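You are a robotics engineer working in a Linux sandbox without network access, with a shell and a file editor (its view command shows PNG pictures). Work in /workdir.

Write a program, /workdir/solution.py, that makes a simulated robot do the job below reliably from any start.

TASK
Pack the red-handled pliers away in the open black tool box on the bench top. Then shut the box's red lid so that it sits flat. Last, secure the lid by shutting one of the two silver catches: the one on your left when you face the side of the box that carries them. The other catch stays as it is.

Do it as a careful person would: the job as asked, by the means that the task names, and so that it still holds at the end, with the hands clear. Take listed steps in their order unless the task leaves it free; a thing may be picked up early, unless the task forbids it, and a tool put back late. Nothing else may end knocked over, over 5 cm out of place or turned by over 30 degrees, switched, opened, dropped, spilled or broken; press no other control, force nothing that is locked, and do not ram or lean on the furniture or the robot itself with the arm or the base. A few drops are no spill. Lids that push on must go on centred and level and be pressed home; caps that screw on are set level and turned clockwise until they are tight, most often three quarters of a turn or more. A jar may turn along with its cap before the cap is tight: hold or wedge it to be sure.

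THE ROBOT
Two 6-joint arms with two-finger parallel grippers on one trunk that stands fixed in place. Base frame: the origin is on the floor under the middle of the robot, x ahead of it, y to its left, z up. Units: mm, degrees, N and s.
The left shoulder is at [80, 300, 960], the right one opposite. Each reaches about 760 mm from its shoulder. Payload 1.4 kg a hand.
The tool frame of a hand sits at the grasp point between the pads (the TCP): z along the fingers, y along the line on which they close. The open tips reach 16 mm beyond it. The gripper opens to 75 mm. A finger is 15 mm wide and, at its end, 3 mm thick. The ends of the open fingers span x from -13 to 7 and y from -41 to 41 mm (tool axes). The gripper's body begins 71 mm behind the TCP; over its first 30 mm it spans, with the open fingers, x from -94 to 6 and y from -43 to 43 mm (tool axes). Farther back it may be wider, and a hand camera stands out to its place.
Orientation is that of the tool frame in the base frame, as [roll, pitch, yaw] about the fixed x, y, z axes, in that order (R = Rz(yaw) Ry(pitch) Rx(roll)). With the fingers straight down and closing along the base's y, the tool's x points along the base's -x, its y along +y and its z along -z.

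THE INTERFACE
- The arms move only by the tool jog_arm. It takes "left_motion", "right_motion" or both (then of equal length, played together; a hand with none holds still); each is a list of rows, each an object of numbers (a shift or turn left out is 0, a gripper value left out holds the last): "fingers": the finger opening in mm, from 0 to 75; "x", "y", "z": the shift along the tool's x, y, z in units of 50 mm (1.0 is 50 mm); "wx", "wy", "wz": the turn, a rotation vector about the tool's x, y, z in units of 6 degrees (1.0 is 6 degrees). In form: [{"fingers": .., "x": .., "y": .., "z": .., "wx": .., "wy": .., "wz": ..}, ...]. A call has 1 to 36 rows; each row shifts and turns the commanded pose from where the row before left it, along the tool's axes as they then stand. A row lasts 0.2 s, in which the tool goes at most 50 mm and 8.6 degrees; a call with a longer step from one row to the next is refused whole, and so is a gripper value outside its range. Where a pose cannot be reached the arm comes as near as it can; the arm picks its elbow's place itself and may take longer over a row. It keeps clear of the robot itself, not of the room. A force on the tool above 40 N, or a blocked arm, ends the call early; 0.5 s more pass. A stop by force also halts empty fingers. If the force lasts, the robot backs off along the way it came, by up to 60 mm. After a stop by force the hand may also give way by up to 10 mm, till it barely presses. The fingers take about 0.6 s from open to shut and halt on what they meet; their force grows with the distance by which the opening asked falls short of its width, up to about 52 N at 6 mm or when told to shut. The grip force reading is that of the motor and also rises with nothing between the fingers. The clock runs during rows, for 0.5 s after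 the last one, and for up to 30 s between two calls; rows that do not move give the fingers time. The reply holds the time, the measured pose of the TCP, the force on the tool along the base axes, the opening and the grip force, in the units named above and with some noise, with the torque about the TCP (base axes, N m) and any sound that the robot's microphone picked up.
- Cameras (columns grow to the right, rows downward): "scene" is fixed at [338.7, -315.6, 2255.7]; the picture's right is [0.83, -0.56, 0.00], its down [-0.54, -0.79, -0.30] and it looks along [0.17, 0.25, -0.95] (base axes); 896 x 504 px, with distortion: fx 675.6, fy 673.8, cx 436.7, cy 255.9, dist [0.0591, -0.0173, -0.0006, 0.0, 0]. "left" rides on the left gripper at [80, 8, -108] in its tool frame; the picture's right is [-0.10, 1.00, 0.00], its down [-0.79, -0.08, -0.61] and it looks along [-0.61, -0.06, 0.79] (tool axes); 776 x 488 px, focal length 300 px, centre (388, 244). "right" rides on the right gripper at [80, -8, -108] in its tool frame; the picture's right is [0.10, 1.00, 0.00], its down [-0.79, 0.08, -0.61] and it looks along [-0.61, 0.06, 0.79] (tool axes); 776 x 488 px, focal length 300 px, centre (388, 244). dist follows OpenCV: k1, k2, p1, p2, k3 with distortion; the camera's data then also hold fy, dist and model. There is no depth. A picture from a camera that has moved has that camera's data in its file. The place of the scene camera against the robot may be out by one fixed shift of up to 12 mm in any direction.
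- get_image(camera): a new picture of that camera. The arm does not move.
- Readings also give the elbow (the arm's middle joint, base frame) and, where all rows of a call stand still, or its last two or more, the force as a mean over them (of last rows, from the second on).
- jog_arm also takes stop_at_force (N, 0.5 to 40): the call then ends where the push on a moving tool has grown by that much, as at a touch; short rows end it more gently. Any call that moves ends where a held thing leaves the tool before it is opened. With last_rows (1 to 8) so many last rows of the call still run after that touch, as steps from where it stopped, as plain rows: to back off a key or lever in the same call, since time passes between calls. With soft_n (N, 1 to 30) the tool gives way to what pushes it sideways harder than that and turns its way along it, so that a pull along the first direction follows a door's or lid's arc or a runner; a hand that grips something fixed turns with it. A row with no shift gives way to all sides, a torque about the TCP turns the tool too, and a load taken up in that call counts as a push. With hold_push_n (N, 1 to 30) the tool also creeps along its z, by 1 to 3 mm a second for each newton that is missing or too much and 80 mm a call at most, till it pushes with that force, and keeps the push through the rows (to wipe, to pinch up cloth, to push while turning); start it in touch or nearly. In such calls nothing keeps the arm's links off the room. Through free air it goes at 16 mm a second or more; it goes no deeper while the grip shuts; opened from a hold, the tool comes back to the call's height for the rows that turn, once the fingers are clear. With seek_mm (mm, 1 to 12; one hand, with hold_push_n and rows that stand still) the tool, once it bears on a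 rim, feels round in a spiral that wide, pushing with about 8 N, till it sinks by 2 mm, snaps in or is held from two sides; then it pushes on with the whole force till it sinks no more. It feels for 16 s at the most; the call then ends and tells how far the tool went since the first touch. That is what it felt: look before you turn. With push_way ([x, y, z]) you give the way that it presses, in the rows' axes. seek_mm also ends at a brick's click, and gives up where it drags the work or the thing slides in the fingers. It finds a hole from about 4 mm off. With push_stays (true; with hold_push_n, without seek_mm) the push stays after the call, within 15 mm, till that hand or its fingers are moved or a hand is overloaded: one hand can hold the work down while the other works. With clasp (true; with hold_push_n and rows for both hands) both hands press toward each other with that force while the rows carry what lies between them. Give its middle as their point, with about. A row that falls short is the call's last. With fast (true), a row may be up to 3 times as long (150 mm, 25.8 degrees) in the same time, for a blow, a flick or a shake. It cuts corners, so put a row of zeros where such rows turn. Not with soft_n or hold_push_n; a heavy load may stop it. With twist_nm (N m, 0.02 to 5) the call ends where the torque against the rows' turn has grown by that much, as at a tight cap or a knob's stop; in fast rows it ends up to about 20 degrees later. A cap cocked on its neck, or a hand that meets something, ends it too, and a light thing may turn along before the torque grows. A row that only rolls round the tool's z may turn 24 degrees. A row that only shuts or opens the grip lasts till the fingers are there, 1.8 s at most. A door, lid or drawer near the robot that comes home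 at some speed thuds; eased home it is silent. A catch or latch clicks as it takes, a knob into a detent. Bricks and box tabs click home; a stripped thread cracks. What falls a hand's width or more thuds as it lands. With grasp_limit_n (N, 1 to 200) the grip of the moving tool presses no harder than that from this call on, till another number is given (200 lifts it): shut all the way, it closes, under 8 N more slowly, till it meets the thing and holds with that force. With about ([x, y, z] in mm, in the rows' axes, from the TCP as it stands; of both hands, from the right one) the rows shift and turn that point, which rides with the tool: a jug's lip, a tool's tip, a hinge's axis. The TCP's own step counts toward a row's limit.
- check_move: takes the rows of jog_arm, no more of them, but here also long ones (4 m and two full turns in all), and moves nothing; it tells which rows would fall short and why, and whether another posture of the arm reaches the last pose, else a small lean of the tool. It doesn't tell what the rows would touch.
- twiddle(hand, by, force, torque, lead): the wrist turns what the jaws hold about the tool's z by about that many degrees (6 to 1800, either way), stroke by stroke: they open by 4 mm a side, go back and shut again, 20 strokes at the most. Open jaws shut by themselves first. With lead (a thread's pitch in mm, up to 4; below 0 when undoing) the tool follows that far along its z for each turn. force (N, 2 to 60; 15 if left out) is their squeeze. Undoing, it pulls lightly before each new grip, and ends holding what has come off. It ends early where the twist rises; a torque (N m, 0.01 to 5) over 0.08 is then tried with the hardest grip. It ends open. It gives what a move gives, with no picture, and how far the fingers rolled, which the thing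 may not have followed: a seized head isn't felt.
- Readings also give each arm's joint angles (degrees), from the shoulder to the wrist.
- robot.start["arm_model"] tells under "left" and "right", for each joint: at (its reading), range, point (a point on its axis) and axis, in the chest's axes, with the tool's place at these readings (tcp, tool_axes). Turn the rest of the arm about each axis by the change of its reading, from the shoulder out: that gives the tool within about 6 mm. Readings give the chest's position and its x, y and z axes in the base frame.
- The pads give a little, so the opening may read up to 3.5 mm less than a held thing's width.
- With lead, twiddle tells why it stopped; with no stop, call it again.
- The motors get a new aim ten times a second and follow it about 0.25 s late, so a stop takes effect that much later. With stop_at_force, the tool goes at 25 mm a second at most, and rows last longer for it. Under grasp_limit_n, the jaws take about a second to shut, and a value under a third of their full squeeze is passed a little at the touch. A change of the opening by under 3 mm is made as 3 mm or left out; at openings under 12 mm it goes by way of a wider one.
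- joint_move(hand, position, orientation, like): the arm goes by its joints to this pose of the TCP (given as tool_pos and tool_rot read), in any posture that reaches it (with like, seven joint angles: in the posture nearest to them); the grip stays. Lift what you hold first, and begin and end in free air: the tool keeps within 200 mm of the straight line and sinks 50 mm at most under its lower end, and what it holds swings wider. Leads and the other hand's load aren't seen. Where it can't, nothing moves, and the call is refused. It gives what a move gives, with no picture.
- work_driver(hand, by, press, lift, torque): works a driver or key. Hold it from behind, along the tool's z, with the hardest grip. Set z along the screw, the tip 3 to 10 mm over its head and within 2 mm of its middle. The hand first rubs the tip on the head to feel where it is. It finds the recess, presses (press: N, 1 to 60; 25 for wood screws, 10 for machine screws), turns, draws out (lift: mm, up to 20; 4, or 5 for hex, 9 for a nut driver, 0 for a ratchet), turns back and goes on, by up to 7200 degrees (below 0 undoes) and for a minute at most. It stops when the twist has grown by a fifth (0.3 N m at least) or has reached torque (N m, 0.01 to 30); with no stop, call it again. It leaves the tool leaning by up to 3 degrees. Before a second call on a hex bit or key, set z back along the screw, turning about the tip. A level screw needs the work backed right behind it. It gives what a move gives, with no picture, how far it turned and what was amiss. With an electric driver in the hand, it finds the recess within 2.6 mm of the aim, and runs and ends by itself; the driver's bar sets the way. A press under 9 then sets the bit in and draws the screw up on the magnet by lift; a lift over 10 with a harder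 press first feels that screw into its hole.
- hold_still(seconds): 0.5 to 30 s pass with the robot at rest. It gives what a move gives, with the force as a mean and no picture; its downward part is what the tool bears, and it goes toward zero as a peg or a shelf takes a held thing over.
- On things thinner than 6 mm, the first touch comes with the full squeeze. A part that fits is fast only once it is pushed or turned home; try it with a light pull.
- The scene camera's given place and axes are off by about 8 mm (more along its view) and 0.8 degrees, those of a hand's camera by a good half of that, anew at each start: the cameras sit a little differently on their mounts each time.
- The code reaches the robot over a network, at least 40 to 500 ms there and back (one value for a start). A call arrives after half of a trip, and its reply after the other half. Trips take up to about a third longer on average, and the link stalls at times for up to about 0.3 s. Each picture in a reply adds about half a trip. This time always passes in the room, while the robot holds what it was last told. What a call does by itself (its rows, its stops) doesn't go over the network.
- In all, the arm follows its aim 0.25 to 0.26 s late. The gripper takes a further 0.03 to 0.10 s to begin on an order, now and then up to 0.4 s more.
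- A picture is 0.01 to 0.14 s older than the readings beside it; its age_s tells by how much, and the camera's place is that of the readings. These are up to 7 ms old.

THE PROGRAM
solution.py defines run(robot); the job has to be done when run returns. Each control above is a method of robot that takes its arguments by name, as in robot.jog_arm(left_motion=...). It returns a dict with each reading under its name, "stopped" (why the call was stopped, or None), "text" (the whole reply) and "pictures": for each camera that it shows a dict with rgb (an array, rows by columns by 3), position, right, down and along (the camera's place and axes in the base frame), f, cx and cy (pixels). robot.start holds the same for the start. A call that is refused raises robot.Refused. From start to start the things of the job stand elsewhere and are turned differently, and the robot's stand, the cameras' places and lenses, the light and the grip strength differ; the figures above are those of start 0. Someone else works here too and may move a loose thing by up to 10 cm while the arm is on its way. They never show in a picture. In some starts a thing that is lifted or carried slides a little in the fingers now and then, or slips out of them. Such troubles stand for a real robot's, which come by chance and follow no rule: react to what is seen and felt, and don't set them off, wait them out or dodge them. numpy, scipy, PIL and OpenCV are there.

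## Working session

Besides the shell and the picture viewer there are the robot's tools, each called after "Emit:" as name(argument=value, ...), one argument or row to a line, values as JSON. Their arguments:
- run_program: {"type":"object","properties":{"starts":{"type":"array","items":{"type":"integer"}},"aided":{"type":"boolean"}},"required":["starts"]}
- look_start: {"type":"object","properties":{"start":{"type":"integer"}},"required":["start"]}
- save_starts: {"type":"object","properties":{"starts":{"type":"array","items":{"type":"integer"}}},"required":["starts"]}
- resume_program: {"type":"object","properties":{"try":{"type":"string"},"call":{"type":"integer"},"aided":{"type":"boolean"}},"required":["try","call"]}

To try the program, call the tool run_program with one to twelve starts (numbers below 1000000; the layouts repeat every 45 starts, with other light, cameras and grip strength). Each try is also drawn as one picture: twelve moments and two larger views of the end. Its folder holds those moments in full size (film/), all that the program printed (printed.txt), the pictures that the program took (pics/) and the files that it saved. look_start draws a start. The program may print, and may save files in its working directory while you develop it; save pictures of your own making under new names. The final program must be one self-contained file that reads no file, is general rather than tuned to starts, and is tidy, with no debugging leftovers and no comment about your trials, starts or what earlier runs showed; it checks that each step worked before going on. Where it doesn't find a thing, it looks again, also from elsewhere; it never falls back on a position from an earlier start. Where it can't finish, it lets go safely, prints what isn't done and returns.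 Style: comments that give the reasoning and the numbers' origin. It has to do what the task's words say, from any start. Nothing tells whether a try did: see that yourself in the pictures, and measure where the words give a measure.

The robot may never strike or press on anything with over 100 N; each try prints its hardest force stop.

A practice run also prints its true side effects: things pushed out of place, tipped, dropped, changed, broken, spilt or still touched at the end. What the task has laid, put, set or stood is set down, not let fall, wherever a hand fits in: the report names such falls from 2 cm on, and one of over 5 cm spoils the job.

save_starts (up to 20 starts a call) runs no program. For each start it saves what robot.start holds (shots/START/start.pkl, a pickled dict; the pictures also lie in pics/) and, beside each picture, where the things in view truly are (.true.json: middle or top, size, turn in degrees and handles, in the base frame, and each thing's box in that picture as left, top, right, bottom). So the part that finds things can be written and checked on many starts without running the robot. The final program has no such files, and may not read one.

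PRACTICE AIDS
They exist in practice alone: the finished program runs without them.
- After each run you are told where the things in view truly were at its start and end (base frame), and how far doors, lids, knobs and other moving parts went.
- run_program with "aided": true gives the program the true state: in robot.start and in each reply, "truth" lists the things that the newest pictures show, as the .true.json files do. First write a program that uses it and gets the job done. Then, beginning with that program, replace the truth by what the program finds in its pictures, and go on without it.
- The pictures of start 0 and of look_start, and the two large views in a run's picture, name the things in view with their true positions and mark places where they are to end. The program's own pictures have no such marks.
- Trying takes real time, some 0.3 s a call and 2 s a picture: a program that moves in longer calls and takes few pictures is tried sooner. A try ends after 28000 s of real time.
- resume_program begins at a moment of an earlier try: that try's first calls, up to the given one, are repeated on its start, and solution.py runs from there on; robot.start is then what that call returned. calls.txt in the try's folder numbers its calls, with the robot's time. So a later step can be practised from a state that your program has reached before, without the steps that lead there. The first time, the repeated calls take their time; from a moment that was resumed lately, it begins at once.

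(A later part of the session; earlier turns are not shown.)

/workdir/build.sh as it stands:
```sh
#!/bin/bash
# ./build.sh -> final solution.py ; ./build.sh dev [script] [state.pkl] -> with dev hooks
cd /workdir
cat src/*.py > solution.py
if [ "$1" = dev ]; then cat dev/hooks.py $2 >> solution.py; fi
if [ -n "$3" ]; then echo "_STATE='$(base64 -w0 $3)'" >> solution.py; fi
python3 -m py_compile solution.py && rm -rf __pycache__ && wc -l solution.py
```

View /workdir/pics/in_box.png

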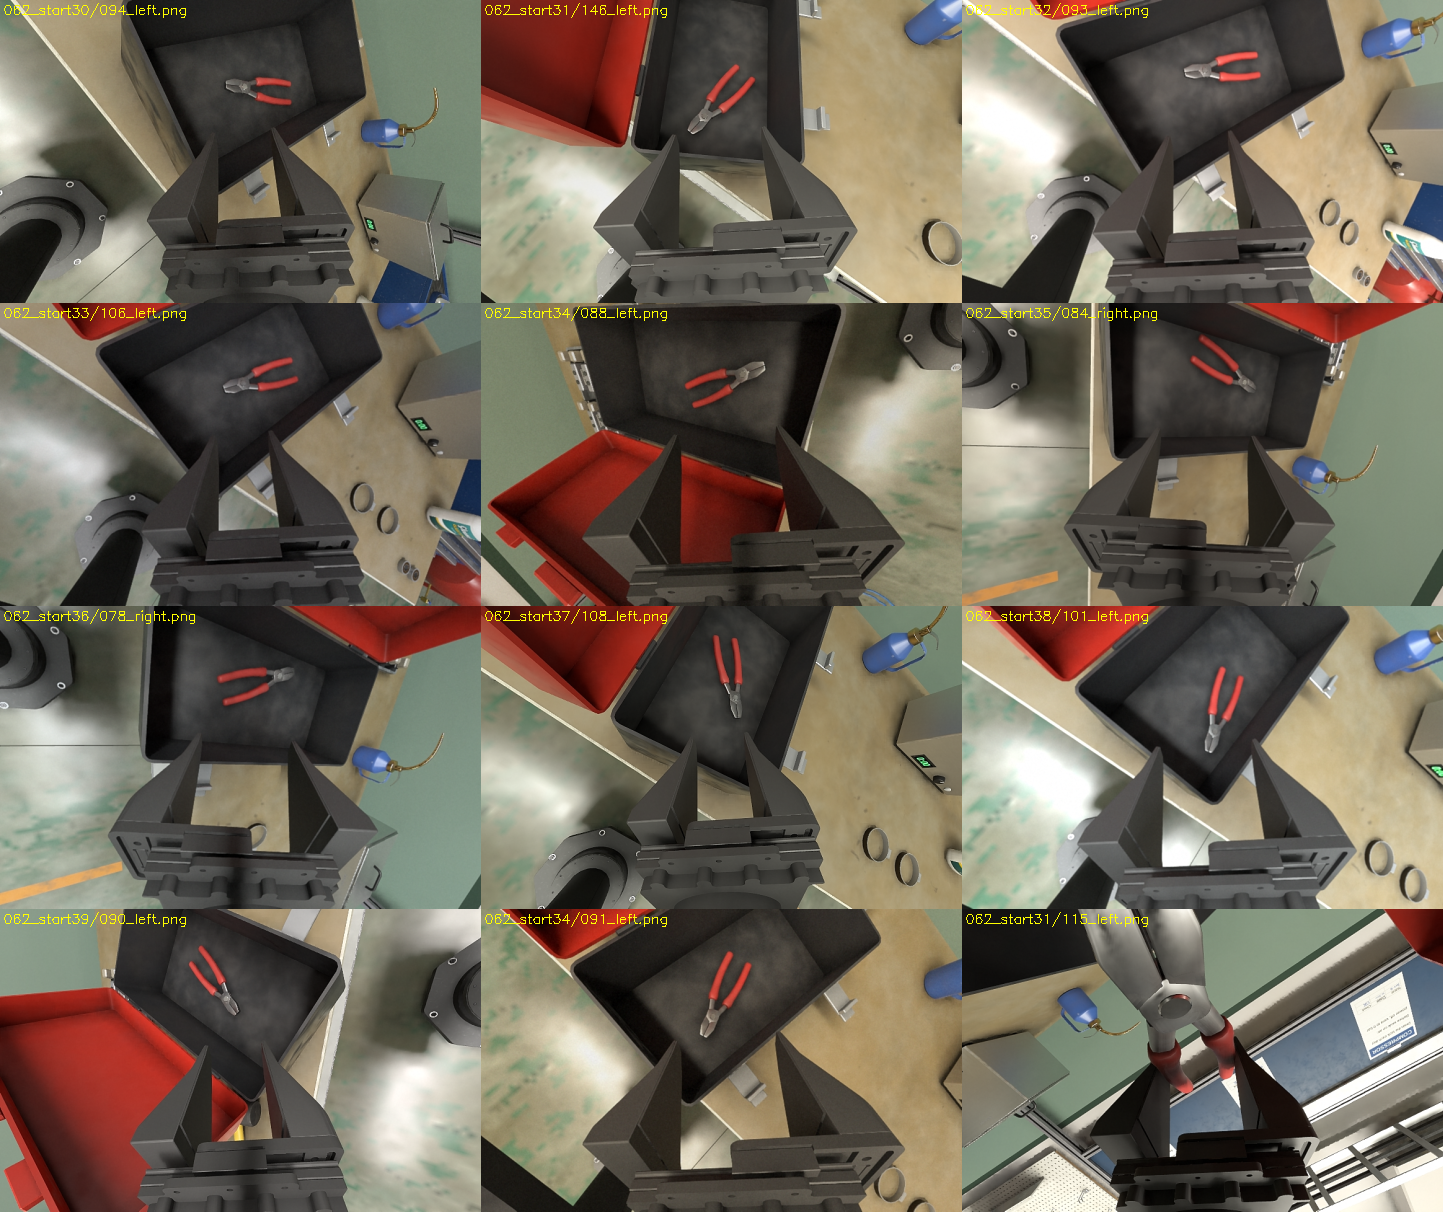

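View /workdir/pics/s31.png

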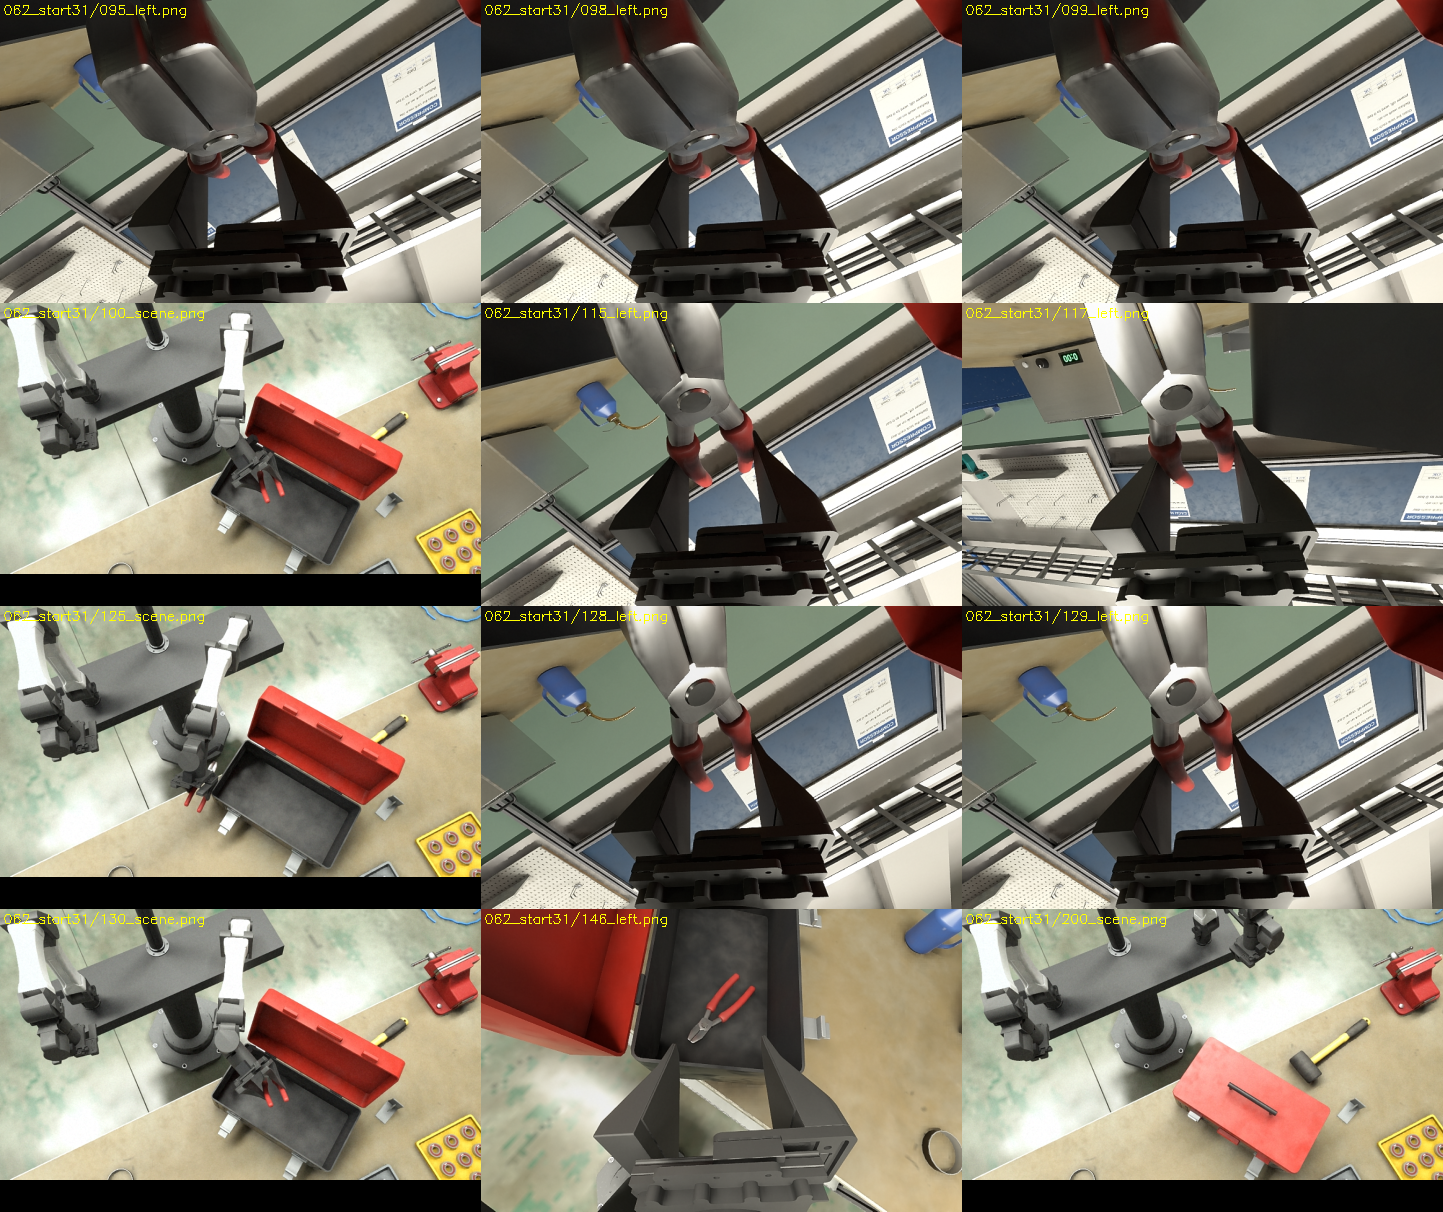

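```bash
cd /workdir && cp solution.py old/final_062.py && for s in 30 31 32 33 34 35 36 37 38 39; do echo "$s: joint moves at $(grep joint runs/062_start$s/calls.txt | awk '{printf "%s ", $1}') of $(wc -l < runs/062_start$s/calls.txt)"; done; ./build.sh dev && python3 dev/sim.py 7
```

```text
30: joint moves at 109 111  of 112
31: joint moves at 93 95 98 161 163 220 222  of 223
32: joint moves at 109 111  of 112
33: joint moves at 123 125  of 126
34: joint moves at  of 107
35: joint moves at 106 108  of 109
36: joint moves at 102 104  of 105
37: joint moves at 126 128  of 129
38: joint moves at 122 124  of 125
39: joint moves at  of 109
1997 solution.py
7 dry ok 29.6
log hash ad3fbc9306710bd23c3e9d56aa041e2a
```

Emit:
run_program(
  starts=[31,76,121],
  aided=true,
)

```text
start 31: the program ran to its end; ended at 721 s after 277 calls; force stops 0; side effects: none; picture: runs/063_start31/film.png
truly, at the start (base frame, mm): pliers middle [588.0, -278.0, 868.0], turned 142.0 degrees; tool box top [702.0, 121.0, 863.0], turned 33.0 degrees; tool box lid middle [607.0, 269.0, 1078.0], turned to 105.0 degrees (shut 0.0, open 105.0); tool box left catch middle [685.0, -60.0, 939.0], turned to 90.0 degrees (shut 0.0, open 90.0); oily hose clamp middle [680.0, -426.0, 866.0], turned 0.0 degrees; rubber mallet middle [650.0, 500.0, 889.0], turned -80.0 degrees; oily hose clamp middle [680.0, -556.0, 866.0], turned 0.0 degrees; tool box middle [702.0, 121.0, 921.0], turned 33.0 degrees
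truly, at the end (base frame, mm): tool box lid middle [707.0, 122.0, 1026.0], turned to -0.0 degrees (shut 0.0, open 105.0); tool box left catch middle [671.0, -35.0, 986.0], turned to 0.0 degrees (shut 0.0, open 90.0); rubber mallet middle [650.0, 500.0, 889.0], turned -80.0 degrees
truly, parts that move: tool box lid turns from 0 (shut) to 105 (open) degrees: 105 at the start, -0 to 105 on the way, -0 at the end; tool box left catch turns from 0 (shut) to 90 (open) degrees: 90 at the start, -0 to 90 on the way, 0 at the end; tool box right catch turns from 0 (shut) to 90 (open) degrees: 90 at the start, 90 to 90 on the way, 90 at the end

start 76: the program ran to its end; ended at 400 s after 169 calls; force stops 0; side effects: none; picture: runs/063_start76/film.png
truly, at the start (base frame, mm): pliers middle [588.0, -278.0, 868.0], turned 142.0 degrees; tool box top [702.0, 121.0, 863.0], turned 33.0 degrees; tool box lid middle [607.0, 269.0, 1078.0], turned to 105.0 degrees (shut 0.0, open 105.0); tool box left catch middle [685.0, -60.0, 939.0], turned to 90.0 degrees (shut 0.0, open 90.0); oily hose clamp middle [680.0, -426.0, 866.0], turned 0.0 degrees; rubber mallet middle [650.0, 500.0, 889.0], turned -80.0 degrees; oily hose clamp middle [680.0, -556.0, 866.0], turned 0.0 degrees; tool box middle [702.0, 121.0, 921.0], turned 33.0 degrees
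truly, at the end (base frame, mm): tool box lid middle [712.0, 121.0, 1026.0], turned to -0.0 degrees (shut 0.0, open 105.0); tool box left catch middle [682.0, -38.0, 986.0], turned to 0.0 degrees (shut 0.0, open 90.0); rubber mallet middle [650.0, 500.0, 889.0], turned -80.0 degrees; oily hose clamp middle [680.0, -426.0, 866.0], turned 0.0 degrees
truly, parts that move: tool box lid turns from 0 (shut) to 105 (open) degrees: 105 at the start, -0 to 105 on the way, -0 at the end; tool box left catch turns from 0 (shut) to 90 (open) degrees: 90 at the start, -0 to 90 on the way, 0 at the end; tool box right catch turns from 0 (shut) to 90 (open) degrees: 90 at the start, 90 to 90 on the way, 90 at the end; ultrasonic bath timer knob turns from 0 (shut) to 270 (open) degrees: 0 at the start, 0 to 0 on the way, 0 at the end; ultrasonic bath power button slides from 0 (shut) to 2 (open) mm: -0 at the start, -0 to -0 on the way, -0 at the end
trouble: a finger does not come out from under the lid

start 121: the program ran to its end; ended at 666 s after 271 calls; force stops 0; side effects: none; picture: runs/063_start121/film.png
truly, at the start (base frame, mm): pliers middle [588.0, -278.0, 868.0], turned 142.0 degrees; tool box top [702.0, 121.0, 863.0], turned 33.0 degrees; tool box lid middle [607.0, 269.0, 1078.0], turned to 105.0 degrees (shut 0.0, open 105.0); tool box left catch middle [685.0, -60.0, 939.0], turned to 90.0 degrees (shut 0.0, open 90.0); oily hose clamp middle [680.0, -426.0, 866.0], turned 0.0 degrees; rubber mallet middle [650.0, 500.0, 889.0], turned -80.0 degrees; oily hose clamp middle [680.0, -556.0, 866.0], turned 0.0 degrees; tool box middle [702.0, 121.0, 921.0], turned 33.0 degrees
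truly, at the end (base frame, mm): tool box lid middle [706.0, 122.0, 1026.0], turned to -0.0 degrees (shut 0.0, open 105.0); tool box left catch middle [671.0, -35.0, 986.0], turned to 0.0 degrees (shut 0.0, open 90.0); rubber mallet middle [650.0, 500.0, 889.0], turned -80.0 degrees
truly, parts that move: tool box lid turns from 0 (shut) to 105 (open) degrees: 105 at the start, -0 to 105 on the way, -0 at the end; tool box left catch turns from 0 (shut) to 90 (open) degrees: 90 at the start, -0 to 90 on the way, 0 at the end; tool box right catch turns from 0 (shut) to 90 (open) degrees: 90 at the start, 90 to 90 on the way, 90 at the end
trouble: the catch did not click home
```

```bash
cd /workdir; ./ev.sh 063 | cut -c1-240; cat ev.sh lg.sh; cat dev/hooks.py
```

```text
== 063_start121: nudge pick_up hand_over lay_down lay_down nudge nudge pick_up hand_over lay_down LID CATCH CATCH 
   #78 ['left']  None ['the left forearm leant on something, up to 5 N']
   #79 ['left']  None ['the left forearm leant on something, up to 5 N']
   #80 ['left']  None ['the left forearm leant on something, up to 5 N']
   #81 ['left']  None ['the left forearm leant on something, up to 6 N']
   #82 ['left']  None ['the left forearm leant on something, up to 7 N']
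   #83 ['left']  None ['the left forearm leant on something, up to 9 N']
   #84 ['left']  None ['the left forearm leant on something, up to 6 N']
   #85 ['left']  None ['the left forearm leant on something, up to 12 N']
 #183 pliers True (51, 78) tries 16 [620.6  79.3 349.8] 0 [([610.0, 70.0, 872.0], -11.0)]
== 063_start31: nudge nudge pick_up hand_over lay_down lay_down nudge nudge nudge nudge nudge nudge pick_up hand_over lay_down LID CATCH 
   #81 ['left']  None ['the left forearm leant on something, up to 5 N']
   #82 ['left']  None ['the left forearm leant on something, up to 5 N']
   #83 ['left']  None ['the left forearm leant on something, up to 8 N']
   #84 ['left']  None ['the left forearm leant on something, up to 9 N']
   #85 ['left']  None ['the left forearm leant on something, up to 6 N']
   #86 ['left']  None ['the left forearm leant on something, up to 10 N']
   #88 ['left']  None ['the left forearm leant on something, up to 8 N']
   #211 ['left']  None ['the left forearm leant on something, up to 4 N']
 #222 pliers True (72, 92) tries 16 [649.2  84.1 180.1] 1 [([645.0, 99.0, 872.0], 180.0)]
== 063_start76: nudge pick_up hand_over lay_down lay_down LID CATCH 
   #79 ['left']  None ['the left forearm leant on something, up to 6 N']
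   #80 ['left']  None ['the left forearm leant on something, up to 5 N']
   #81 ['left']  None ['the left forearm leant on something, up to 7 N']
   #82 ['left']  None ['the left forearm leant on something, up to 5 N']
   #83 ['left']  None ['the left forearm leant on something, up to 6 N']
   #84 ['left']  None ['the left forearm leant on something, up to 7 N']
   #85 ['left']  None ['the left forearm leant on something, up to 5 N']
   #86 ['left']  None ['the left forearm leant on something, up to 9 N']
 #106 pliers True (73, 92) tries 8 [ 683.2   63.6 -167.5] 0 [([675.0, 75.0, 872.0], -168.0)]
#!/bin/bash
# ev.sh 037 : events of all starts of a run
for r in /workdir/runs/$1_*; do echo "== $(basename $r): $(grep -h "^==" $r/dbg.txt | awk '{printf "%s ", $2}' | sed -e 's/take_lid lower_lid/LID/g' -e 's/shut_catch hold_box raise_catch press_catch/CATCH/g')"; grep -h "TROUBLE\|STOP/TEXT" $r/dbg.txt | grep -v "None \['heard: \(thud\|click\)'\]" | sed -e 's/; the commanded pose is now the measured one//' -e 's/STOP.TEXT//' | cut -c1-${2:-170} | head -${3:-8}; grep -h " pliers " $r/dbg.txt | tail -1 | cut -c1-120; done
#!/bin/bash
# lg.sh run [width] : a whole log, compact
grep -v "KEPT\|settle 0x" /workdir/runs/$1/dbg.txt | sed -e 's/dq \[[^]]*\]//' -e 's/array//g' -e 's/np.float64//' -e 's/  */ /g' -e 's/, (\[[^]]*\]))/)/' -e 's/tcp-in-box //' -e 's/ x lid=105.0 catch=90.0//' -e 's/\.0\([],) ]\)/\1/g' -e 's/; the commanded pose is now the measured one//' | cut -c1-${2:-120}


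# ======== DEV ONLY
import threading as _th,os as _os,pickle as _pk,time as _time
_t=_th.Timer(1500,lambda:(print('WATCHDOG',flush=True),_os._exit(3)));_t.daemon=True;_t.start()
np.set_printoptions(precision=1,suppress=True,linewidth=220)
def dbg(*a):
    with open('dbg.txt','a') as f: print(*a,file=f)
def _extra(l): return [x for x in l['text'].split('\n') if x and not x.startswith(('stops so far','clock','left_','right_','chest','left joints','right joints','stopped'))]
class _Count:
    def __init__(s,r): s._r=r;s.start=r.start;s.n=0;s.truth=r.start.get('truth');s.np=0
    def __getattr__(s,k):
        f=getattr(s._r,k)
        if k=='Refused': return f
        def g(**kw):
            s.n+=1;r=f(**kw)
            if 'truth' in r and r['truth']: s.truth=r['truth']
            return r
        return g
_ri=Rig.__init__
def _init(s,robot): _ri(s,_Count(robot))
Rig.__init__=_init
_jog=Rig.jog
def jog(s,mo,**o):
    ok=_jog(s,mo,**o);l=s.reading
    if not ok or _extra(l): dbg(f"   #{s.robot.n} {list(mo)} STOP/TEXT",l['stopped'],_extra(l))
    return ok
Rig.jog=jog
_fol=Rig.follow
def follow(s,hand,path,pace=30,push=(0,0,0),**o):
    ok=_fol(s,hand,path,pace,push,**o);l=s.reading;T=s.arm(hand).tool(path[-1])
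    dbg(f"   #{s.robot.n} t={l['clock']:.0f} {hand[0]} to",T[:3,3],'err',s.tool(hand)[:3,3]-T[:3,3],'dq',s.angles(hand)-path[-1],'F',l[hand+'_wrist_force'],'w',l[hand+'_width'],'' if not np.any(push) else ('push',np.round(np.reshape(push,(-1,3))[-1]).tolist()))
    return ok
Rig.follow=follow
_gr=Rig.grip
def grip(s,hand,*a,**o):
    w=_gr(s,hand,*a,**o);dbg(f"   #{s.robot.n} grip {hand}",a,o,'->',w,s.reading[hand+'_grip_force']);return w
Rig.grip=grip
def _overlay(view,match):
    im=(255*(np.clip(view.rgb[...,::-1],0,255)/255.)**.75).astype(np.uint8);hid=view.hidden>0;im[hid]=im[hid]*.8+(40,0,0)
    if match is not None:
        P,o,k=match.visible()
        if len(P):
            P=match.bend(match.d,P);u=view.pixels(carry(match.place(match.d),P));n=unit(view.pixels(carry(match.place(match.d),P+o))-u);off,st=match.edges(u,n,k,2)
            for a,b,c in zip(u,off,st): cv2.circle(im,tuple((a*16).astype(int).tolist()),20,(0,255,0) if abs(b)<1.6 and c>.15 else (255,0,255) if c>.15 else (0,255,255),-1,cv2.LINE_AA,4)
    return im
_ms=[]
_ob=Belief.observe
def observe(s,*a,**k):
    m,b=_ob(s,*a,**k);_ms.append((m,b));return m,b
Belief.observe=observe
def _taken(s):
    t=[m for m,b in _ms if b is s.belief];return t[0] if t else (max([m for m,b in _ms],key=lambda m:m.found) if _ms else None)
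_lk=Sight.look
def look(s,camera,*a,**k):
    _ms.clear();T0=s.tool(camera) if camera in SIDE else np.eye(4);B0=s.box
    v=_lk(s,camera,*a,**k);m=_taken(s);T1=s.tool(camera) if camera in SIDE else np.eye(4)
    dbg(f" #{s.robot.n} look {camera}",v.has_box,m and (int(m.found),m.seen,m.d),'tries',len(_ms),'box',s.belief.x[BOX],'tcp-in-box moved',(inverse(s.box)@T1)[:3,3]-(inverse(B0)@T0)[:3,3],*((s.belief.x[OFFSETS[camera]],s.belief.x[SHOULDER[camera]]) if camera in SIDE else ()))
    cv2.imwrite(f'v{s.robot.n:03d}_{camera}.jpg',_overlay(v,m));return v
Sight.look=look
_fp=Sight.find_pliers
def find_pliers(s,view,*a,**k):
    _ms.clear();ok=_fp(s,view,*a,**k);m=_taken(s)
    dbg(f" #{s.robot.n} pliers",ok,m and (int(m.found),m.seen),'tries',len(_ms),s.belief.x[PLIERS],round(s.spread),[(t['centre'],t['yaw']) for t in (s.robot.truth or []) if t['name']=='pliers'])
    cv2.imwrite(f'v{s.robot.n:03d}_pliers.jpg',_overlay(view,m));return ok
Sight.find_pliers=find_pliers
_lm=Rig.learn_mount
def learn_mount(s,hand,views):
    _ms.clear();ok=_lm(s,hand,views);m=_taken(s);dbg(' mount',hand,ok,int(m.found),m.seen,s.belief.x[MOUNT[hand]]);return ok
Rig.learn_mount=learn_mount
def snap(s,*cams):
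    for c in cams:
        r=s.robot.get_image(camera=c);cv2.imwrite(f'v{s.robot.n:03d}_snap_{c}.jpg',r['pictures'][c]['rgb'][...,::-1])
    dbg(f' #{s.robot.n} truth',*[f"{t['name'][-5:]}={t['now']}" if 'now' in t else f"{t['name'][-6:]}@{[round(v) for v in t['centre']]}/{t.get('yaw')}/{t.get('tilt')}" for t in (s.robot.truth or []) if 'centre' in t and 'right' not in t['name'] and ('box' in t['name'] or 'pliers' in t['name'])])
_st=Rig.settle
def settle(s,hand,tool,*a):
    n=s.robot.n;_st(s,hand,tool,*a);dbg(f'   #{s.robot.n} settle {s.robot.n-n}x err',s.tool(hand)[:3,3]-tool[:3,3])
Rig.settle=settle
def keep(s,**extra):
    d={k:v for k,v in s.__dict__.items() if k not in('robot','belief')};d['reading']={k:v for k,v in s.reading.items() if k!='pictures'}
    _pk.dump((d,s.belief.x,s.belief.covariance,extra),open(f'state_{s.robot.n}.pkl','wb'));dbg('  KEPT',s.robot.n)
def resume(cls,robot):
    import base64
    d,x,c,extra=_pk.loads(base64.b64decode(_STATE));s=cls.__new__(cls);s.__dict__.update(d);s.belief=Belief(x,c);s.robot=_Count(robot);return s,extra

_fl=Sight.fit_lid
def fit_lid(s,camera):
    _ms.clear();ok=_fl(s,camera);dbg(f' #{s.robot.n} fit_lid',ok,s.lid,[(int(m.found),m.seen) for m,b in _ms],s.belief.x[BOX]);m=_taken(s);cv2.imwrite(f'v{s.robot.n:03d}_lid.jpg',_overlay(m.view,m));return ok
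Sight.fit_lid=fit_lid
def _wrap(name):
    f=globals()[name]
    def g(arms,*a,**k):
        if name in('pick_up','nudge','hand_over','lay_down','take_lid'): keep(arms)
        dbg('==',name,f'#{arms.robot.n}',*[x if np.ndim(x)<2 else '' for x in (a if name!='nudge' else a[0])]);r=f(arms,*a,**k)
        if arms.robot.truth: snap(arms,'scene')
        return r
    globals()[name]=g
for _n in ('take_lid','lower_lid','raise_catch','press_catch','shut_catch','hold_box','nudge','pick_up','hand_over','lay_down'):
    if _n in globals(): _wrap(_n)

_sq=Rig.squeeze
def squeeze(s,forces):
    ok=_sq(s,forces);dbg(f'   #{s.robot.n} squeeze',*[(h,round(float(length(f))),carry(inverse(s.box)@s.tool(h),[(0,0,16)])[0]) for h,f in forces.items()]);return ok
Rig.squeeze=squeeze

_sl=see_load
def see_load(arms,*a):
    _ms.clear();L=arms.load['right'];ok=_sl(arms,*a);m=_taken(arms);dbg(f' #{arms.robot.n} see_load',m.good,int(m.found),m.seen,[int(x.found) for x,_ in _ms],'moved',difference(L,arms.load['right']),'pliers at',(arms.tool('right')@arms.load['right'])[:3,3])
    cv2.imwrite(f'v{arms.robot.n:03d}_load.jpg',_overlay(m.view,m))
    if arms.robot.truth: snap(arms,'scene')
    return ok
_ss=see_swing
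def see_swing(arms,hand):
    L=arms.load[hand];ms=[];M0=Match.__init__
    def mi(s,*a): M0(s,*a);ms.append(s)
    Match.__init__=mi
    try: ok=_ss(arms,hand)
    finally: Match.__init__=M0
    b=max(ms[:-1],key=lambda m:m.found*m.share);dbg(f' #{arms.robot.n} see_swing',hand,ok,'best',int(b.found),b.seen,'as is',int(ms[-1].found),ms[-1].seen,'moved',difference(inverse(L)@PAD[hand],inverse(arms.load[hand])@PAD[hand]))
    cv2.imwrite(f'v{arms.robot.n:03d}_swing.jpg',_overlay(b.view,b if ok else ms[-1]));return ok
see_load.__name__='see_load'
for _n in ('plan_landing',):
    def _w(f=globals()[_n],n=_n):
        def g(*a):
            r=f(*a)
            import inspect
            if 'rate_lays' not in [x.function for x in inspect.stack()[:4]]: dbg('  ',n,a[1],round(float(r[1]),1),'points',len(r[0]),'steep',round(np.degrees(np.arcsin(abs((a[0].arm(a[1]).tool(r[0][0])@a[0].load[a[1]])[2,0])))),'tilt',[round(np.degrees(np.arccos(-T[2,2]))) for T in a[0].arm(a[1]).tool(r[0][[0,-1]])])
            return r
        return g
    globals()[_n]=_w()

_at=attempt
def attempt(arms,step,*more):
    t=_at(arms,step,*more)
    if t: dbg('TROUBLE',step.__name__,t);print('trouble:',t)
    return t
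_fa=Rig.fix_aim
def fix_aim(s,hand): _fa(s,hand);dbg(f'   #{s.robot.n} fix_aim',hand,not s.astray[hand])
Rig.fix_aim=fix_aim
STEPS=[(globals()[f.__name__] if f.__name__!='g' else f,n) for f,n in STEPS]
```

```bash
cd /workdir && grep -n "" runs/063_start76/dbg.txt | sed -n '/== lay_down/,$p' | grep -v "KEPT\|settle 0x" | sed -e 's/array//g' -e 's/np.float64//' -e 's/  */ /g' | cut -c1-200 | head -150
```

```text
80:== lay_down #66 left 
81: plan_landing left 5.3 points 1 steep 12 tilt [56, 56]
82: #67 t=163 l to [ 679. 71.3 1109.6] err [ 1.6 -2.1 -8.8] dq [ 0. 0.9 -0.4 0.4 -0.2 0.2] F [5.2, -2.9, -0.7] w 53.7 
83: #68 see_swing left False best 10 59 as is 30 77 moved [ 0. 0. 0. -0. 0. -0.]
84: #69 look left False (5, 32, ([ 0.2, -0.2, 0.4, -0.1, 0.1, 0.1, 0. ])) tries 1 box [706. 120.8 33.1] tcp-in-box moved [0. 0. 0.] [ 0.5 0.3 -0. -1.5 1.3 -1.8] [-7.5 -2.4 -1.5]
85: #70 look scene True (140, 179, ([-0.1, 0. , -0.1, -0. , 0.2, 0. , 0. ])) tries 1 box [706.1 120.8 33.2] tcp-in-box moved [-0. 0.1 0. ]
86: #71 t=167 l to [ 679.1 71.4 1109.6] err [ 1.9 -1.7 -7.1] dq [ 0.1 1. -0.5 0. 0.1 0.1] F [-1.3, 0.0, -3.8] w 53.7 
87: #75 settle 4x err [-0.2 -0.7 -7. ]
88: #76 t=176 l to [ 683.4 69.4 1067.8] err [ 0.2 -0.1 3.8] dq [ 0. 0.8 -2.3 1.4 0.2 0.1] F [-1.5, 1.2, 0.5] w 53.7 
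89: #77 t=178 l to [ 684.6 69. 1025.8] err [-0.5 0.3 4.6] dq [ 0.1 0.4 -1.4 0.8 0.6 -0.1] F [2.4, -2.3, 0.0] w 53.7 
90: #78 t=180 l to [682.9 70.2 984.2] err [ 0.3 -1.4 5.8] dq [ 0.2 1.4 -4. 2.3 0.4 0. ] F [-6.0, 3.2, -0.7] w 53.7 
91: #79 ['left'] STOP/TEXT None ['the left forearm leant on something, up to 6 N']
92: #79 t=182 l to [678.1 72.8 943.2] err [-0.9 -5.2 5.2] dq [ 0.5 1.3 -3.5 2. 0.6 0.2] F [0.7, -1.8, 0.4] w 53.7 
93: #80 ['left'] STOP/TEXT None ['the left forearm leant on something, up to 5 N']
94: #80 t=184 l to [670.5 76.7 903.1] err [ 0.5 -8.9 19. ] dq [ 0.8 -0.1 -2.8 0.9 0.8 0.2] F [-1.1, -0.5, 1.6] w 53.7 
95: #81 ['left'] STOP/TEXT None ['the left forearm leant on something, up to 7 N']
96: #81 t=186 l to [667.4 78.2 890.6] err [ 2. -10.6 27.8] dq [ 0.9 -1. -2.4 0.1 1.2 0.8] F [-1.8, -2.2, 4.3] w 53.7 
97: #82 ['left'] STOP/TEXT None ['the left forearm leant on something, up to 5 N']
98: #82 t=188 l to [669.5 67.6 918.3] err [-2.9 -1.3 -3.3] dq [ 0.1 1.4 -2.9 2.9 0. 1.9] F [1.2, -1.8, 3.9] w 53.7 ('push', [0.0, 0.0, -4.0])
99: #83 ['left'] STOP/TEXT None ['the left forearm leant on something, up to 6 N']
100: #83 grip left (0, 2) {} -> 54.3 5.0
101: #84 ['left'] STOP/TEXT None ['the left forearm leant on something, up to 7 N']
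102: #84 t=192 l to [667.4 78.2 890.6] err [ -0.3 -10.5 23.5] dq [ 1. -0.7 -2.6 1. 1.4 2.3] F [-4.7, -1.6, 7.0] w 54.3 ('push', [0.0, 0.0, -3.0])
103: #85 ['left'] STOP/TEXT None ['the left forearm leant on something, up to 5 N']
104: #85 grip left (0,) {} -> 53.5 55.6
105: #86 ['left'] STOP/TEXT None ['the left forearm leant on something, up to 9 N']
106: #86 t=198 l to [ 679.1 71.4 1109.6] err [ 3. 0.4 -11.2] dq [-0.1 1.8 -1.9 1.4 0.1 0.1] F [0.0, 1.0, -2.3] w 53.2 
107: #87 see_swing left False best 25 64 as is 27 64 moved [ 0. 0. 0. -0. 0. -0.]
108: #88 truth pliers@[660, 79, 1072]/155.0/128 x lid=105.0 catch=90.0 ol box@[703, 122, 921]/32.0/0
110:== lay_down #88 left 
111: plan_landing left 22.8 points 1 steep 6 tilt [46, 46]
112: #89 ['left'] STOP/TEXT stopped in row 8 (left hand): the held thing left the tool; the commanded pose is now the measured one ['heard: thud']
113: #89 t=204 l to [ 575.1 -105.4 967.3] err [ 45.6 81.3 263.7] dq [ -2. -14.7 -0.4 -25.7 26.2 1.7] F [1.1, -1.6, 0.4] w 0.0 
114: #90 fix_aim left True
115: #91 t=210 l to [ 575.1 -105.4 967.3] err [0. 0.5 3.9] dq [-0. -0.1 -0.6 0.4 0. -0.2] F [1.6, -1.9, 0.5] w 0.0 
116: #92 truth pliers@[675, 75, 872]/-168.0/1 x lid=105.0 catch=90.0 ol box@[703, 122, 921]/32.0/0
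117: #93 t=224 l to [ 270. 340. 1010.] err [-0.2 -0.5 2.4] dq [ 0.1 0.3 -0.8 0.8 0. 0.4] F [1.1, -1.6, 1.5] w 0.0 
118: #94 fix_aim right True
119: #95 t=228 r to [ 571.1 -312.2 991.7] err [-0.1 -0.3 2.4] dq [-0. -0.1 -0.5 0.5 0.1 -0.2] F [-0.6, 2.0, -0.2] w 74.6 
120: #96 look right False (0, 0, ([0., 0., 0., 0., 0., 0., 0.])) tries 1 box [706.1 120.8 33.2] tcp-in-box moved [0. 0. 0.] [ 0.4 0.1 -0.2 -2.7 0.6 0.7] [-7.6 1.8 1. ]
121: #96 pliers False (0, 92) tries 1 [ 640. -261.5 116.9] 0 [([675.0, 75.0, 872.0], -168.0)]
122: #97 t=232 r to [ 270. -340. 1010.] err [-0.1 -0.3 -0.2] dq [-0.3 -0. 0.1 -0.1 -0.3 -0.2] F [2.8, -0.9, 0.9] w 74.6 
123: #98 look scene True (148, 196, ([ 0.2, 0. , -0.1, -0. , 0.2, -0.2, 0. ])) tries 1 box [707.3 121.8 32.8] tcp-in-box moved [-3.3 -4.4 0. ]
124: #98 pliers False (0, 92) tries 1 [ 640.1 -261.5 116.9] 0 [([675.0, 75.0, 872.0], -168.0)]
125: #99 t=237 r to [ 596.5 -434.6 985. ] err [-1.2 -0.6 4. ] dq [-0.1 -0.5 -0.1 0.3 -0.1 0.2] F [-4.9, 0.2, -1.2] w 74.6 
126: #100 look right False (0, 0, ([0., 0., 0., 0., 0., 0., 0.])) tries 1 box [707.3 121.8 32.8] tcp-in-box moved [0. 0. 0.] [ 0.4 0.1 -0.2 -2.7 0.6 0.7] [-7.6 1.8 1. ]
127: #100 pliers False (0, 37) tries 1 [ 640.1 -261.5 116.9] 0 [([675.0, 75.0, 872.0], -168.0)]
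128: #101 t=244 r to [ 583.7 -343.1 984.2] err [-0.9 0.3 -5.1] dq [-0. 0.4 0.2 0.1 -0.1 -0.2] F [4.4, -0.7, 0.3] w 74.6 
129: #102 look right False (0, 0, ([0., 0., 0., 0., 0., 0., 0.])) tries 1 box [707.3 121.8 32.8] tcp-in-box moved [0. 0. 0.] [ 0.4 0.1 -0.2 -2.7 0.6 0.7] [-7.6 1.8 1. ]
130: #102 pliers False (0, 77) tries 1 [ 640.1 -261.5 116.9] 0 [([675.0, 75.0, 872.0], -168.0)]
131: #103 t=246 r to [ 598.7 -165.9 976.8] err [1.1 1.5 3.3] dq [ 0.2 -0.2 -0.2 -0.3 0.1 0.2] F [-4.4, -0.5, -1.5] w 74.6 
132: #104 look right False (9, 24, ([ 0. , 0.6, 0.1, 0. , 0.1, -0.1, 0. ])) tries 1 box [707.3 121.8 32.8] tcp-in-box moved [0. 0. 0.] [ 0.4 0.1 -0.2 -2.7 0.6 0.7] [-7.6 1.8 1. ]
133: #104 pliers False (0, 43) tries 1 [ 640.1 -261.5 116.9] 0 [([675.0, 75.0, 872.0], -168.0)]
134: #105 t=249 r to [ 570.9 -36.2 1081.1] err [ 0.1 -0.8 -3.3] dq [-0.1 0.1 0.3 0.1 0.1 0. ] F [-4.2, -1.4, -2.4] w 74.6 
135: #106 look right True (77, 90, ([ 0.4, 1. , -0.1, -0.1, 0.3, -0.1, 0. ])) tries 1 box [707.4 122.4 32.8] tcp-in-box moved [-1.9 -3.6 -1.2] [ 0.3 0.1 -0.2 -2.6 0.9 0.7] [-7.8 -0.2 0.7]
136: #106 pliers True (73, 92) tries 8 [ 683.2 63.6 -167.5] 0 [([675.0, 75.0, 872.0], -168.0)]
137: #107 t=254 l to [ 404.9 43.9 1144.7] err [-0.7 1.2 1.1] dq [-0.1 -0.3 0.1 -0. -0.2 -0.3] F [-2.2, 2.9, -3.7] w 0.0 
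138: #108 look left True (89, 112, ([-1. , 0. , 0.1, -0.7, 0.3, 0.4, 0. ])) tries 1 box [702.4 116.8 33.4] tcp-in-box moved [ 9.6 3.1 -0.3] [ 0.7 0.4 -0. -1.4 1.6 -2.3] [-4.7 -3.7 -1.5]
139: #109 fit_lid True 105.0 [(18, 135), (23, 139), (27, 167), (92, 112)] [702.9 117.6 33.3]
141:== take_lid #109
142: #110 grip left (75.0,) {} -> 74.8 0.0
143: #111 t=260 l to [ 398. 124.9 1127.6] err [ 0.3 -0.7 -0.8] dq [-0. 0.4 -0.6 0.8 -0.2 0.5] F [1.4, -3.0, 1.5] w 74.8 
144: #112 look left True (63, 69, ([ 1.1, -0.7, -0.3, -1.3, 0.1, -0.8, 0. ])) tries 1 box [704.4 118.4 32.5] tcp-in-box moved [-4. -2.3 1.8] [ 0.7 0.4 -0.1 -1.1 1.8 -3.3] [-4.8 -4.4 0.3]
145: #113 t=262 l to [ 416.5 140.4 1127.6] err [-0.5 -0.5 0.8] dq [ 0.1 0.2 -0.5 0.6 0. -0. ] F [1.3, -3.6, 2.4] w 74.8 
147: #114 t=264 l to [ 446.1 159.2 1127.6] err [-1.5 -0.3 1.7] dq [ 0.3 -0.1 -0.2 0.3 0.6 0.1] F [-0.7, -0.2, 0.9] w 74.8 
148: #115 grip left (0, 10) {} -> 55.7 12.4
149: #116 truth pliers@[675, 75, 872]/-168.0/1 x lid=105.0 catch=90.0 ol box@[703, 122, 921]/32.0/0
150:== lower_lid #116 [-51.1 17. -28.5]
151: #117 t=273 l to [ 554.9 -11.6 1067.3] err [-14.4 26. 35.6] dq [-0.4 -3.1 -0.7 -8.4 7.1 5.3] F [-6.2, 5.2, 0.7] w 54.8 ('push', [-0.0, 1.0, 2.0])
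152: #118 grip left (75.0,) {} -> 73.9 0.0
153: #119 t=280 l to [ 574.3 -15.3 1043.1] err [-5.3 14.5 54.6] dq [ 0.1 -3.7 -0.5 -4.5 5.9 2.5] F [-14.0, 10.4, -1.3] w 74.6 ('push', [-0.0, 0.0, 3.0])
155: #120 t=284 l to [ 537.7 -35. 1060.4] err [12.9 32.6 33.4] dq [-2.5 -1.5 -0.9 -4.5 5.7 3.1] F [1.0, 7.1, -0.4] w 74.4 ('push', [-0.0, 0.0, 3.0])
156: #121 grip left (0, 10) {} -> 66.0 9.1
157: #122 grip left (75.0,) {} -> 74.1 0.1
158: #123 t=292 l to [ 572.5 -12.5 1050.8] err [-11.2 13.1 40.5] dq [ 0.7 -3.5 0.3 -2.1 6.2 2.9] F [-15.4, 10.3, -1.2] w 74.8 ('push', [-0.0, 1.0, 3.0])
160: #124 t=295 l to [ 535.4 -31.4 1068. ] err [11.5 31.6 25.5] dq [-2.4 -1.3 -0.2 -3.8 5.1 1.8] F [2.8, 5.5, -0.3] w 74.8 ('push', [-0.0, 1.0, 3.0])
161: #125 grip left (0, 10) {} -> 62.9 11.4
162: #126 grip left (75.0,) {} -> 73.9 0.1
163: #127 t=302 l to [ 570.5 -9.3 1058.4] err [-9.7 12.3 31.5] dq [ 0.4 -3.1 0.4 -0.7 4.6 2. ] F [-12.6, 7.6, -0.3] w 74.6 ('push', [-0.0, 1.0, 2.0])
165: #128 t=306 l to [ 532.9 -27.5 1075.3] err [11.4 31.8 16.4] dq [-2.6 -1.1 0.4 -2.6 4.1 1.5] F [2.6, 4.6, -1.6] w 74.6 ('push', [-0.0, 1.0, 2.0])
166: #129 grip left (0, 10) {} -> 62.3 11.5
167: #130 grip left (75.0,) {} -> 74.4 0.1
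168:TROUBLE shut_lid a finger does not come out from under the lid
169: #131 ['right'] STOP/TEXT None ['heard: thud']
170: #131 t=312 r to [ 587.7 -74. 1061.8] err [-1.9 -7. -2.6] dq [-0.7 -0.2 0.4 1.2 -0. -0.4] F [-7.8, -3.5, -3.9] w 74.6 
171: #132 t=314 r to [ 568.4 -103.1 1097.6] err [ 4.7 -3.2 -9.2] dq [-0.2 0.3 1.2 -1.2 1. -0.2] F [-6.7, -0.2, -7.2] w 74.6 
172: #133 t=316 l to [ 531.9 -21.7 1093.5] err [-0.7 0.1 -3.5] dq [ 0.1 -0. 0.7 -0.5 0.1 0.1] F [-0.4, 2.6, -2.0] w 75.0 
173: #134 t=318 l to [ 483.3 -26.8 1103.9] err [ 0.7 0. -4. ] dq [-0.1 0.5 -0.2 0.5 0.1 0.2] F [3.1, -4.9, 1.4] w 75.0 
174: #135 t=323 r to [ 270. -340. 1010.] err [ 1.1 -0.1 -0.7] dq [ 0.1 0.2 -0. -0.2 0.1 0.1] F [3.0, 0.8, 1.4] w 74.6 
175: #136 t=329 l to [ 270. 340. 1010.] err [-2.1 -1.4 -0.7] dq [ 0.1 -0.6 0.7 -0.1 -0.1 0.2] F [-0.2, -0.5, -0.9] w 75.0 
176: #137 look scene False (52, 172, ([ 0.5, 1.3, 0. , -0. , 0. , 2.1, 0. ])) tries 8 box [704.4 118.4 32.5] tcp-in-box moved [0. 0. 0.]
177: #138 t=337 l to [ 396. -5.3 1090.5] err [-0.9 -1.9 1.4] dq [ 0.2 0.2 -0.7 0.3 -0.1 0. ] F [-1.9, 9.3, -3.8] w 75.0 
178: #139 look left False (44, 104, ([ 0.6, -0.1, -0.3, -0. , -0. , 0.2, 0. ])) tries 8 box [704.4 118.4 32.5] tcp-in-box moved [0. 0. 0.] [ 0.7 0.4 -0.1 -1.1 1.8 -3.3] [-4.8 -4.4 0.3]
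179: #140 fit_lid True 0 [(107, 130), (62, 136), (45, 119), (45, 104)] [710.7 121.2 33.2]
180:== shut_catch #140
181:== hold_box #140
182: #141 grip left (50.0,) {} -> 49.9 0.1
183: #142 t=348 l to [ 530.6 165. 1056.9] err [-0.6 0. 2.1] dq [ 0. -0.4 0.1 -0.1 0.1 -0.2] F [0.1, -0.8, 1.6] w 49.9 
184: #143 look left True (65, 76, ([ 0.2, -0. , -0.8, 0.2, -0.5, -0.3, 0. ])) tries 1 box [711. 120.6 33.1] tcp-in-box moved [-0.4 0.3 2.2] [ 0.7 0.4 -0.1 -1. 1.6 -3.1] [-5. -4.5 2.5]
185: #144 t=350 l to [ 552.3 147.5 1035.1] err [-1. 1.2 0.6] dq [-0.1 -0.5 0.7 -0.5 0. 0.1] F [-5.1, 0.8, -1.3] w 49.9 
187: #145 t=352 l to [ 558.4 142.6 1028.8] err [-0.2 -0.2 0.8] dq [ 0. -0.2 0.2 -0.2 0.1 0.1] F [-5.6, 1.2, 2.8] w 50.2 ('push', [1.0, -2.0, -4.0])
188: #146 truth pliers@[683, 77, 872]/-168.0/1 x lid=-0.0 catch=90.0 ol box@[710, 124, 921]/33.0/0
189:== raise_catch #146 [15.1 69.9 89.9 30.6 92.1]
190: #147 grip right (0,) {} -> 0.0 36.0
191: #148 t=358 r to [ 656.9 -119.3 935.4] err [ 1.7 -0.2 3.3] dq [ 0. -0.3 0.2 -0.8 0.5 0.2] F [3.5, -1.3, 0.4] w 0.0 
192: #149 look right False (25, 102, ([-0. , 0.6, -0.1, 0.3, -0.2, 1.2, 0. ])) tries 1 box [711. 120.6 33.1] tcp-in-box moved [0. 0. 0.] [ 0.1 0.1 -0.2 -2.5 1. 0.6] [-8.3 -1.3 0.6]
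193: #150 t=361 r to [694.4 -77.2 914.8] err [ 0.3 -0.8 4. ] dq [-0.1 -0.4 0.2 -0.2 -0. -0.1] F [-8.0, -1.2, 1.4] w 0.0 
194: #151 t=365 r to [683.8 -60.2 995.3] err [ 3.3 -4.1 4. ] dq [-0.3 -0.3 -0.1 0.2 0.7 -0.2] F [-1.7, -0.7, 1.9] w 0.0 
195: #152 t=367 r to [691.5 -71.9 994.3] err [ 0.2 1.5 -2. ] dq [ 0.1 0.4 -0.5 0.3 0.2 0.2] F [8.4, 1.1, -0.9] w 0.0 
196: #153 truth x lid=-0.0 catch=3.6 ol box@[710, 124, 921]/33.0/0
197:== press_catch #153 [15.1 69.9 89.9 30.6 92.1]
198: #154 t=369 r to [ 693.2 -74.6 1011.1] err [ 0.4 1.6 -7.9] dq [ 0.2 -0.9 3.2 -1.5 0.4 -0.2] F [7.0, 2.3, -1.4] w 0.0 
199: #155 t=371 r to [ 686.1 -63.7 1012. ] err [-0.5 -2.5 -1.6] dq [-0.2 -1.4 3.1 -1.5 0.3 -0. ] F [-16.3, -4.3, 0.8] w 0.0 ('push', [-1.0, 1.0, 0.0])
200: #156 t=373 r to [ 685.7 -66.2 1010.5] err [ -2.5 1.7 -10. ] dq [ 0.1 0.4 0.1 2. -0.8 -0.7] F [-2.1, -5.6, -1.3] w 0.0 ('push', [-3.0, 4.0, 0.0])
201: #157 squeeze ('left', 12, ([-112.2, 88. , 159.7])) ('right', 10, ([-110.7, -131.4, 140.8]))
202: #158 ['left', 'right'] STOP/TEXT None ['heard: click']
203: #158 squeeze ('left', 18, ([-111.8, 88.1, 159.7])) ('right', 16, ([-109.4, -128.9, 142.3]))
204: #159 truth x lid=-0.0 catch=-0.0 ol box@[710, 124, 921]/33.0/0
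205: #160 truth x lid=-0.0 catch=-0.0 ol box@[710, 124, 921]/33.0/0
206: #161 ['right'] STOP/TEXT stopped in row 4 (left hand): the held thing left the tool; the commanded pose is now the measured one []
207: #161 t=382 r to [ 682.5 -61.4 1002.2] err [ 2.3 -2.1 -1.9] dq [-0.2 0. 0. 0.4 0.5 -0.2] F [0.9, -0.3, -0.4] w 0.0 
208: #162 t=384 r to [ 684.8 -63.5 1000.3] err [ 0. -0.2 0.1] dq [-0. -0.2 0.3 -0.2 0.1 0. ] F [0.2, 0.7, -0.3] w 0.0 
209: #163 t=386 r to [ 659.9 -105.9 1001.8] err [-0.6 2.3 -7.4] dq [ 0.2 0.4 0.3 0.4 0.1 -0.3] F [8.0, 0.3, -1.4] w 0.0 
210: #164 t=387 l to [ 560.3 142. 1030.9] err [0. 0. 0.] dq [0. 0. 0. 0. 0. 0.] F [-0.4, 0.6, -0.5] w 49.5 
211: #165 t=390 l to [ 529.7 166.7 1061.8] err [-0.8 -2. -4. ] dq [ 0.4 -0. 0.6 -0.2 0.7 0.2] F [4.5, -0.5, 1.3] w 49.5 
212: #166 fix_aim right True
213: #167 t=395 r to [ 270. -340. 1010.] err [ 1.4 -0.7 -0.6] dq [-0. 0.3 -0.1 -0.2 0.1 -0.3] F [4.6, -1.9, 3.5] w 0.0 
214: #168 fix_aim left True
215: #169 t=400 l to [ 270. 340. 1010.] err [-2.9 0.4 0.4] dq [-0.2 -0.4 0.2 0.4 0. -0.1] F [2.8, -0.5, 2.1] w 49.5 
```

```bash
cd /workdir && ls runs/063_start76/ | tr '\n' ' '; ls runs/063_start76/film; grep -h "leant" runs/05[5-9]*/dbg.txt runs/060*/dbg.txt | wc -l; grep -c "leant" runs/05[5-9]*/dbg.txt runs/060*/dbg.txt | grep -v ":0"
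```

```text
calls.txt dbg.txt film film.png pics printed.txt solution.py state_109.pkl state_24.pkl state_34.pkl state_47.pkl state_66.pkl state_88.pkl v001_scene.jpg v004_scene.jpg v008_left.jpg v010_left.jpg v012_left.jpg v016_right.jpg v018_right.jpg v020_right.jpg v022_pliers.jpg v022_scene.jpg v024_pliers.jpg v024_right.jpg v032_snap_scene.jpg v034_pliers.jpg v034_right.jpg v037_pliers.jpg v037_right.jpg v047_snap_scene.jpg v051_swing.jpg v052_load.jpg v053_snap_scene.jpg v055_load.jpg v056_snap_scene.jpg v066_snap_scene.jpg v068_swing.jpg v069_left.jpg v070_scene.jpg v087_swing.jpg v088_snap_scene.jpg v092_snap_scene.jpg v096_pliers.jpg v096_right.jpg v098_pliers.jpg v098_scene.jpg v100_pliers.jpg v100_right.jpg v102_pliers.jpg v102_right.jpg v104_pliers.jpg v104_right.jpg v106_pliers.jpg v106_right.jpg v108_left.jpg v109_lid.jpg v112_left.jpg v116_snap_scene.jpg v137_scene.jpg v139_left.jpg v140_lid.jpg v143_left.jpg v146_snap_scene.jpg v149_right.jpg v153_snap_scene.jpg v159_snap_scene.jpg v160_snap_scene.jpg 00_0s.png
01_15s.png
02_44s.png
03_81s.png
04_107s.png
05_129s.png
06_156s.png
07_184s.png
08_224s.png
09_299s.png
10_352s.png
11_400s.png
0
```

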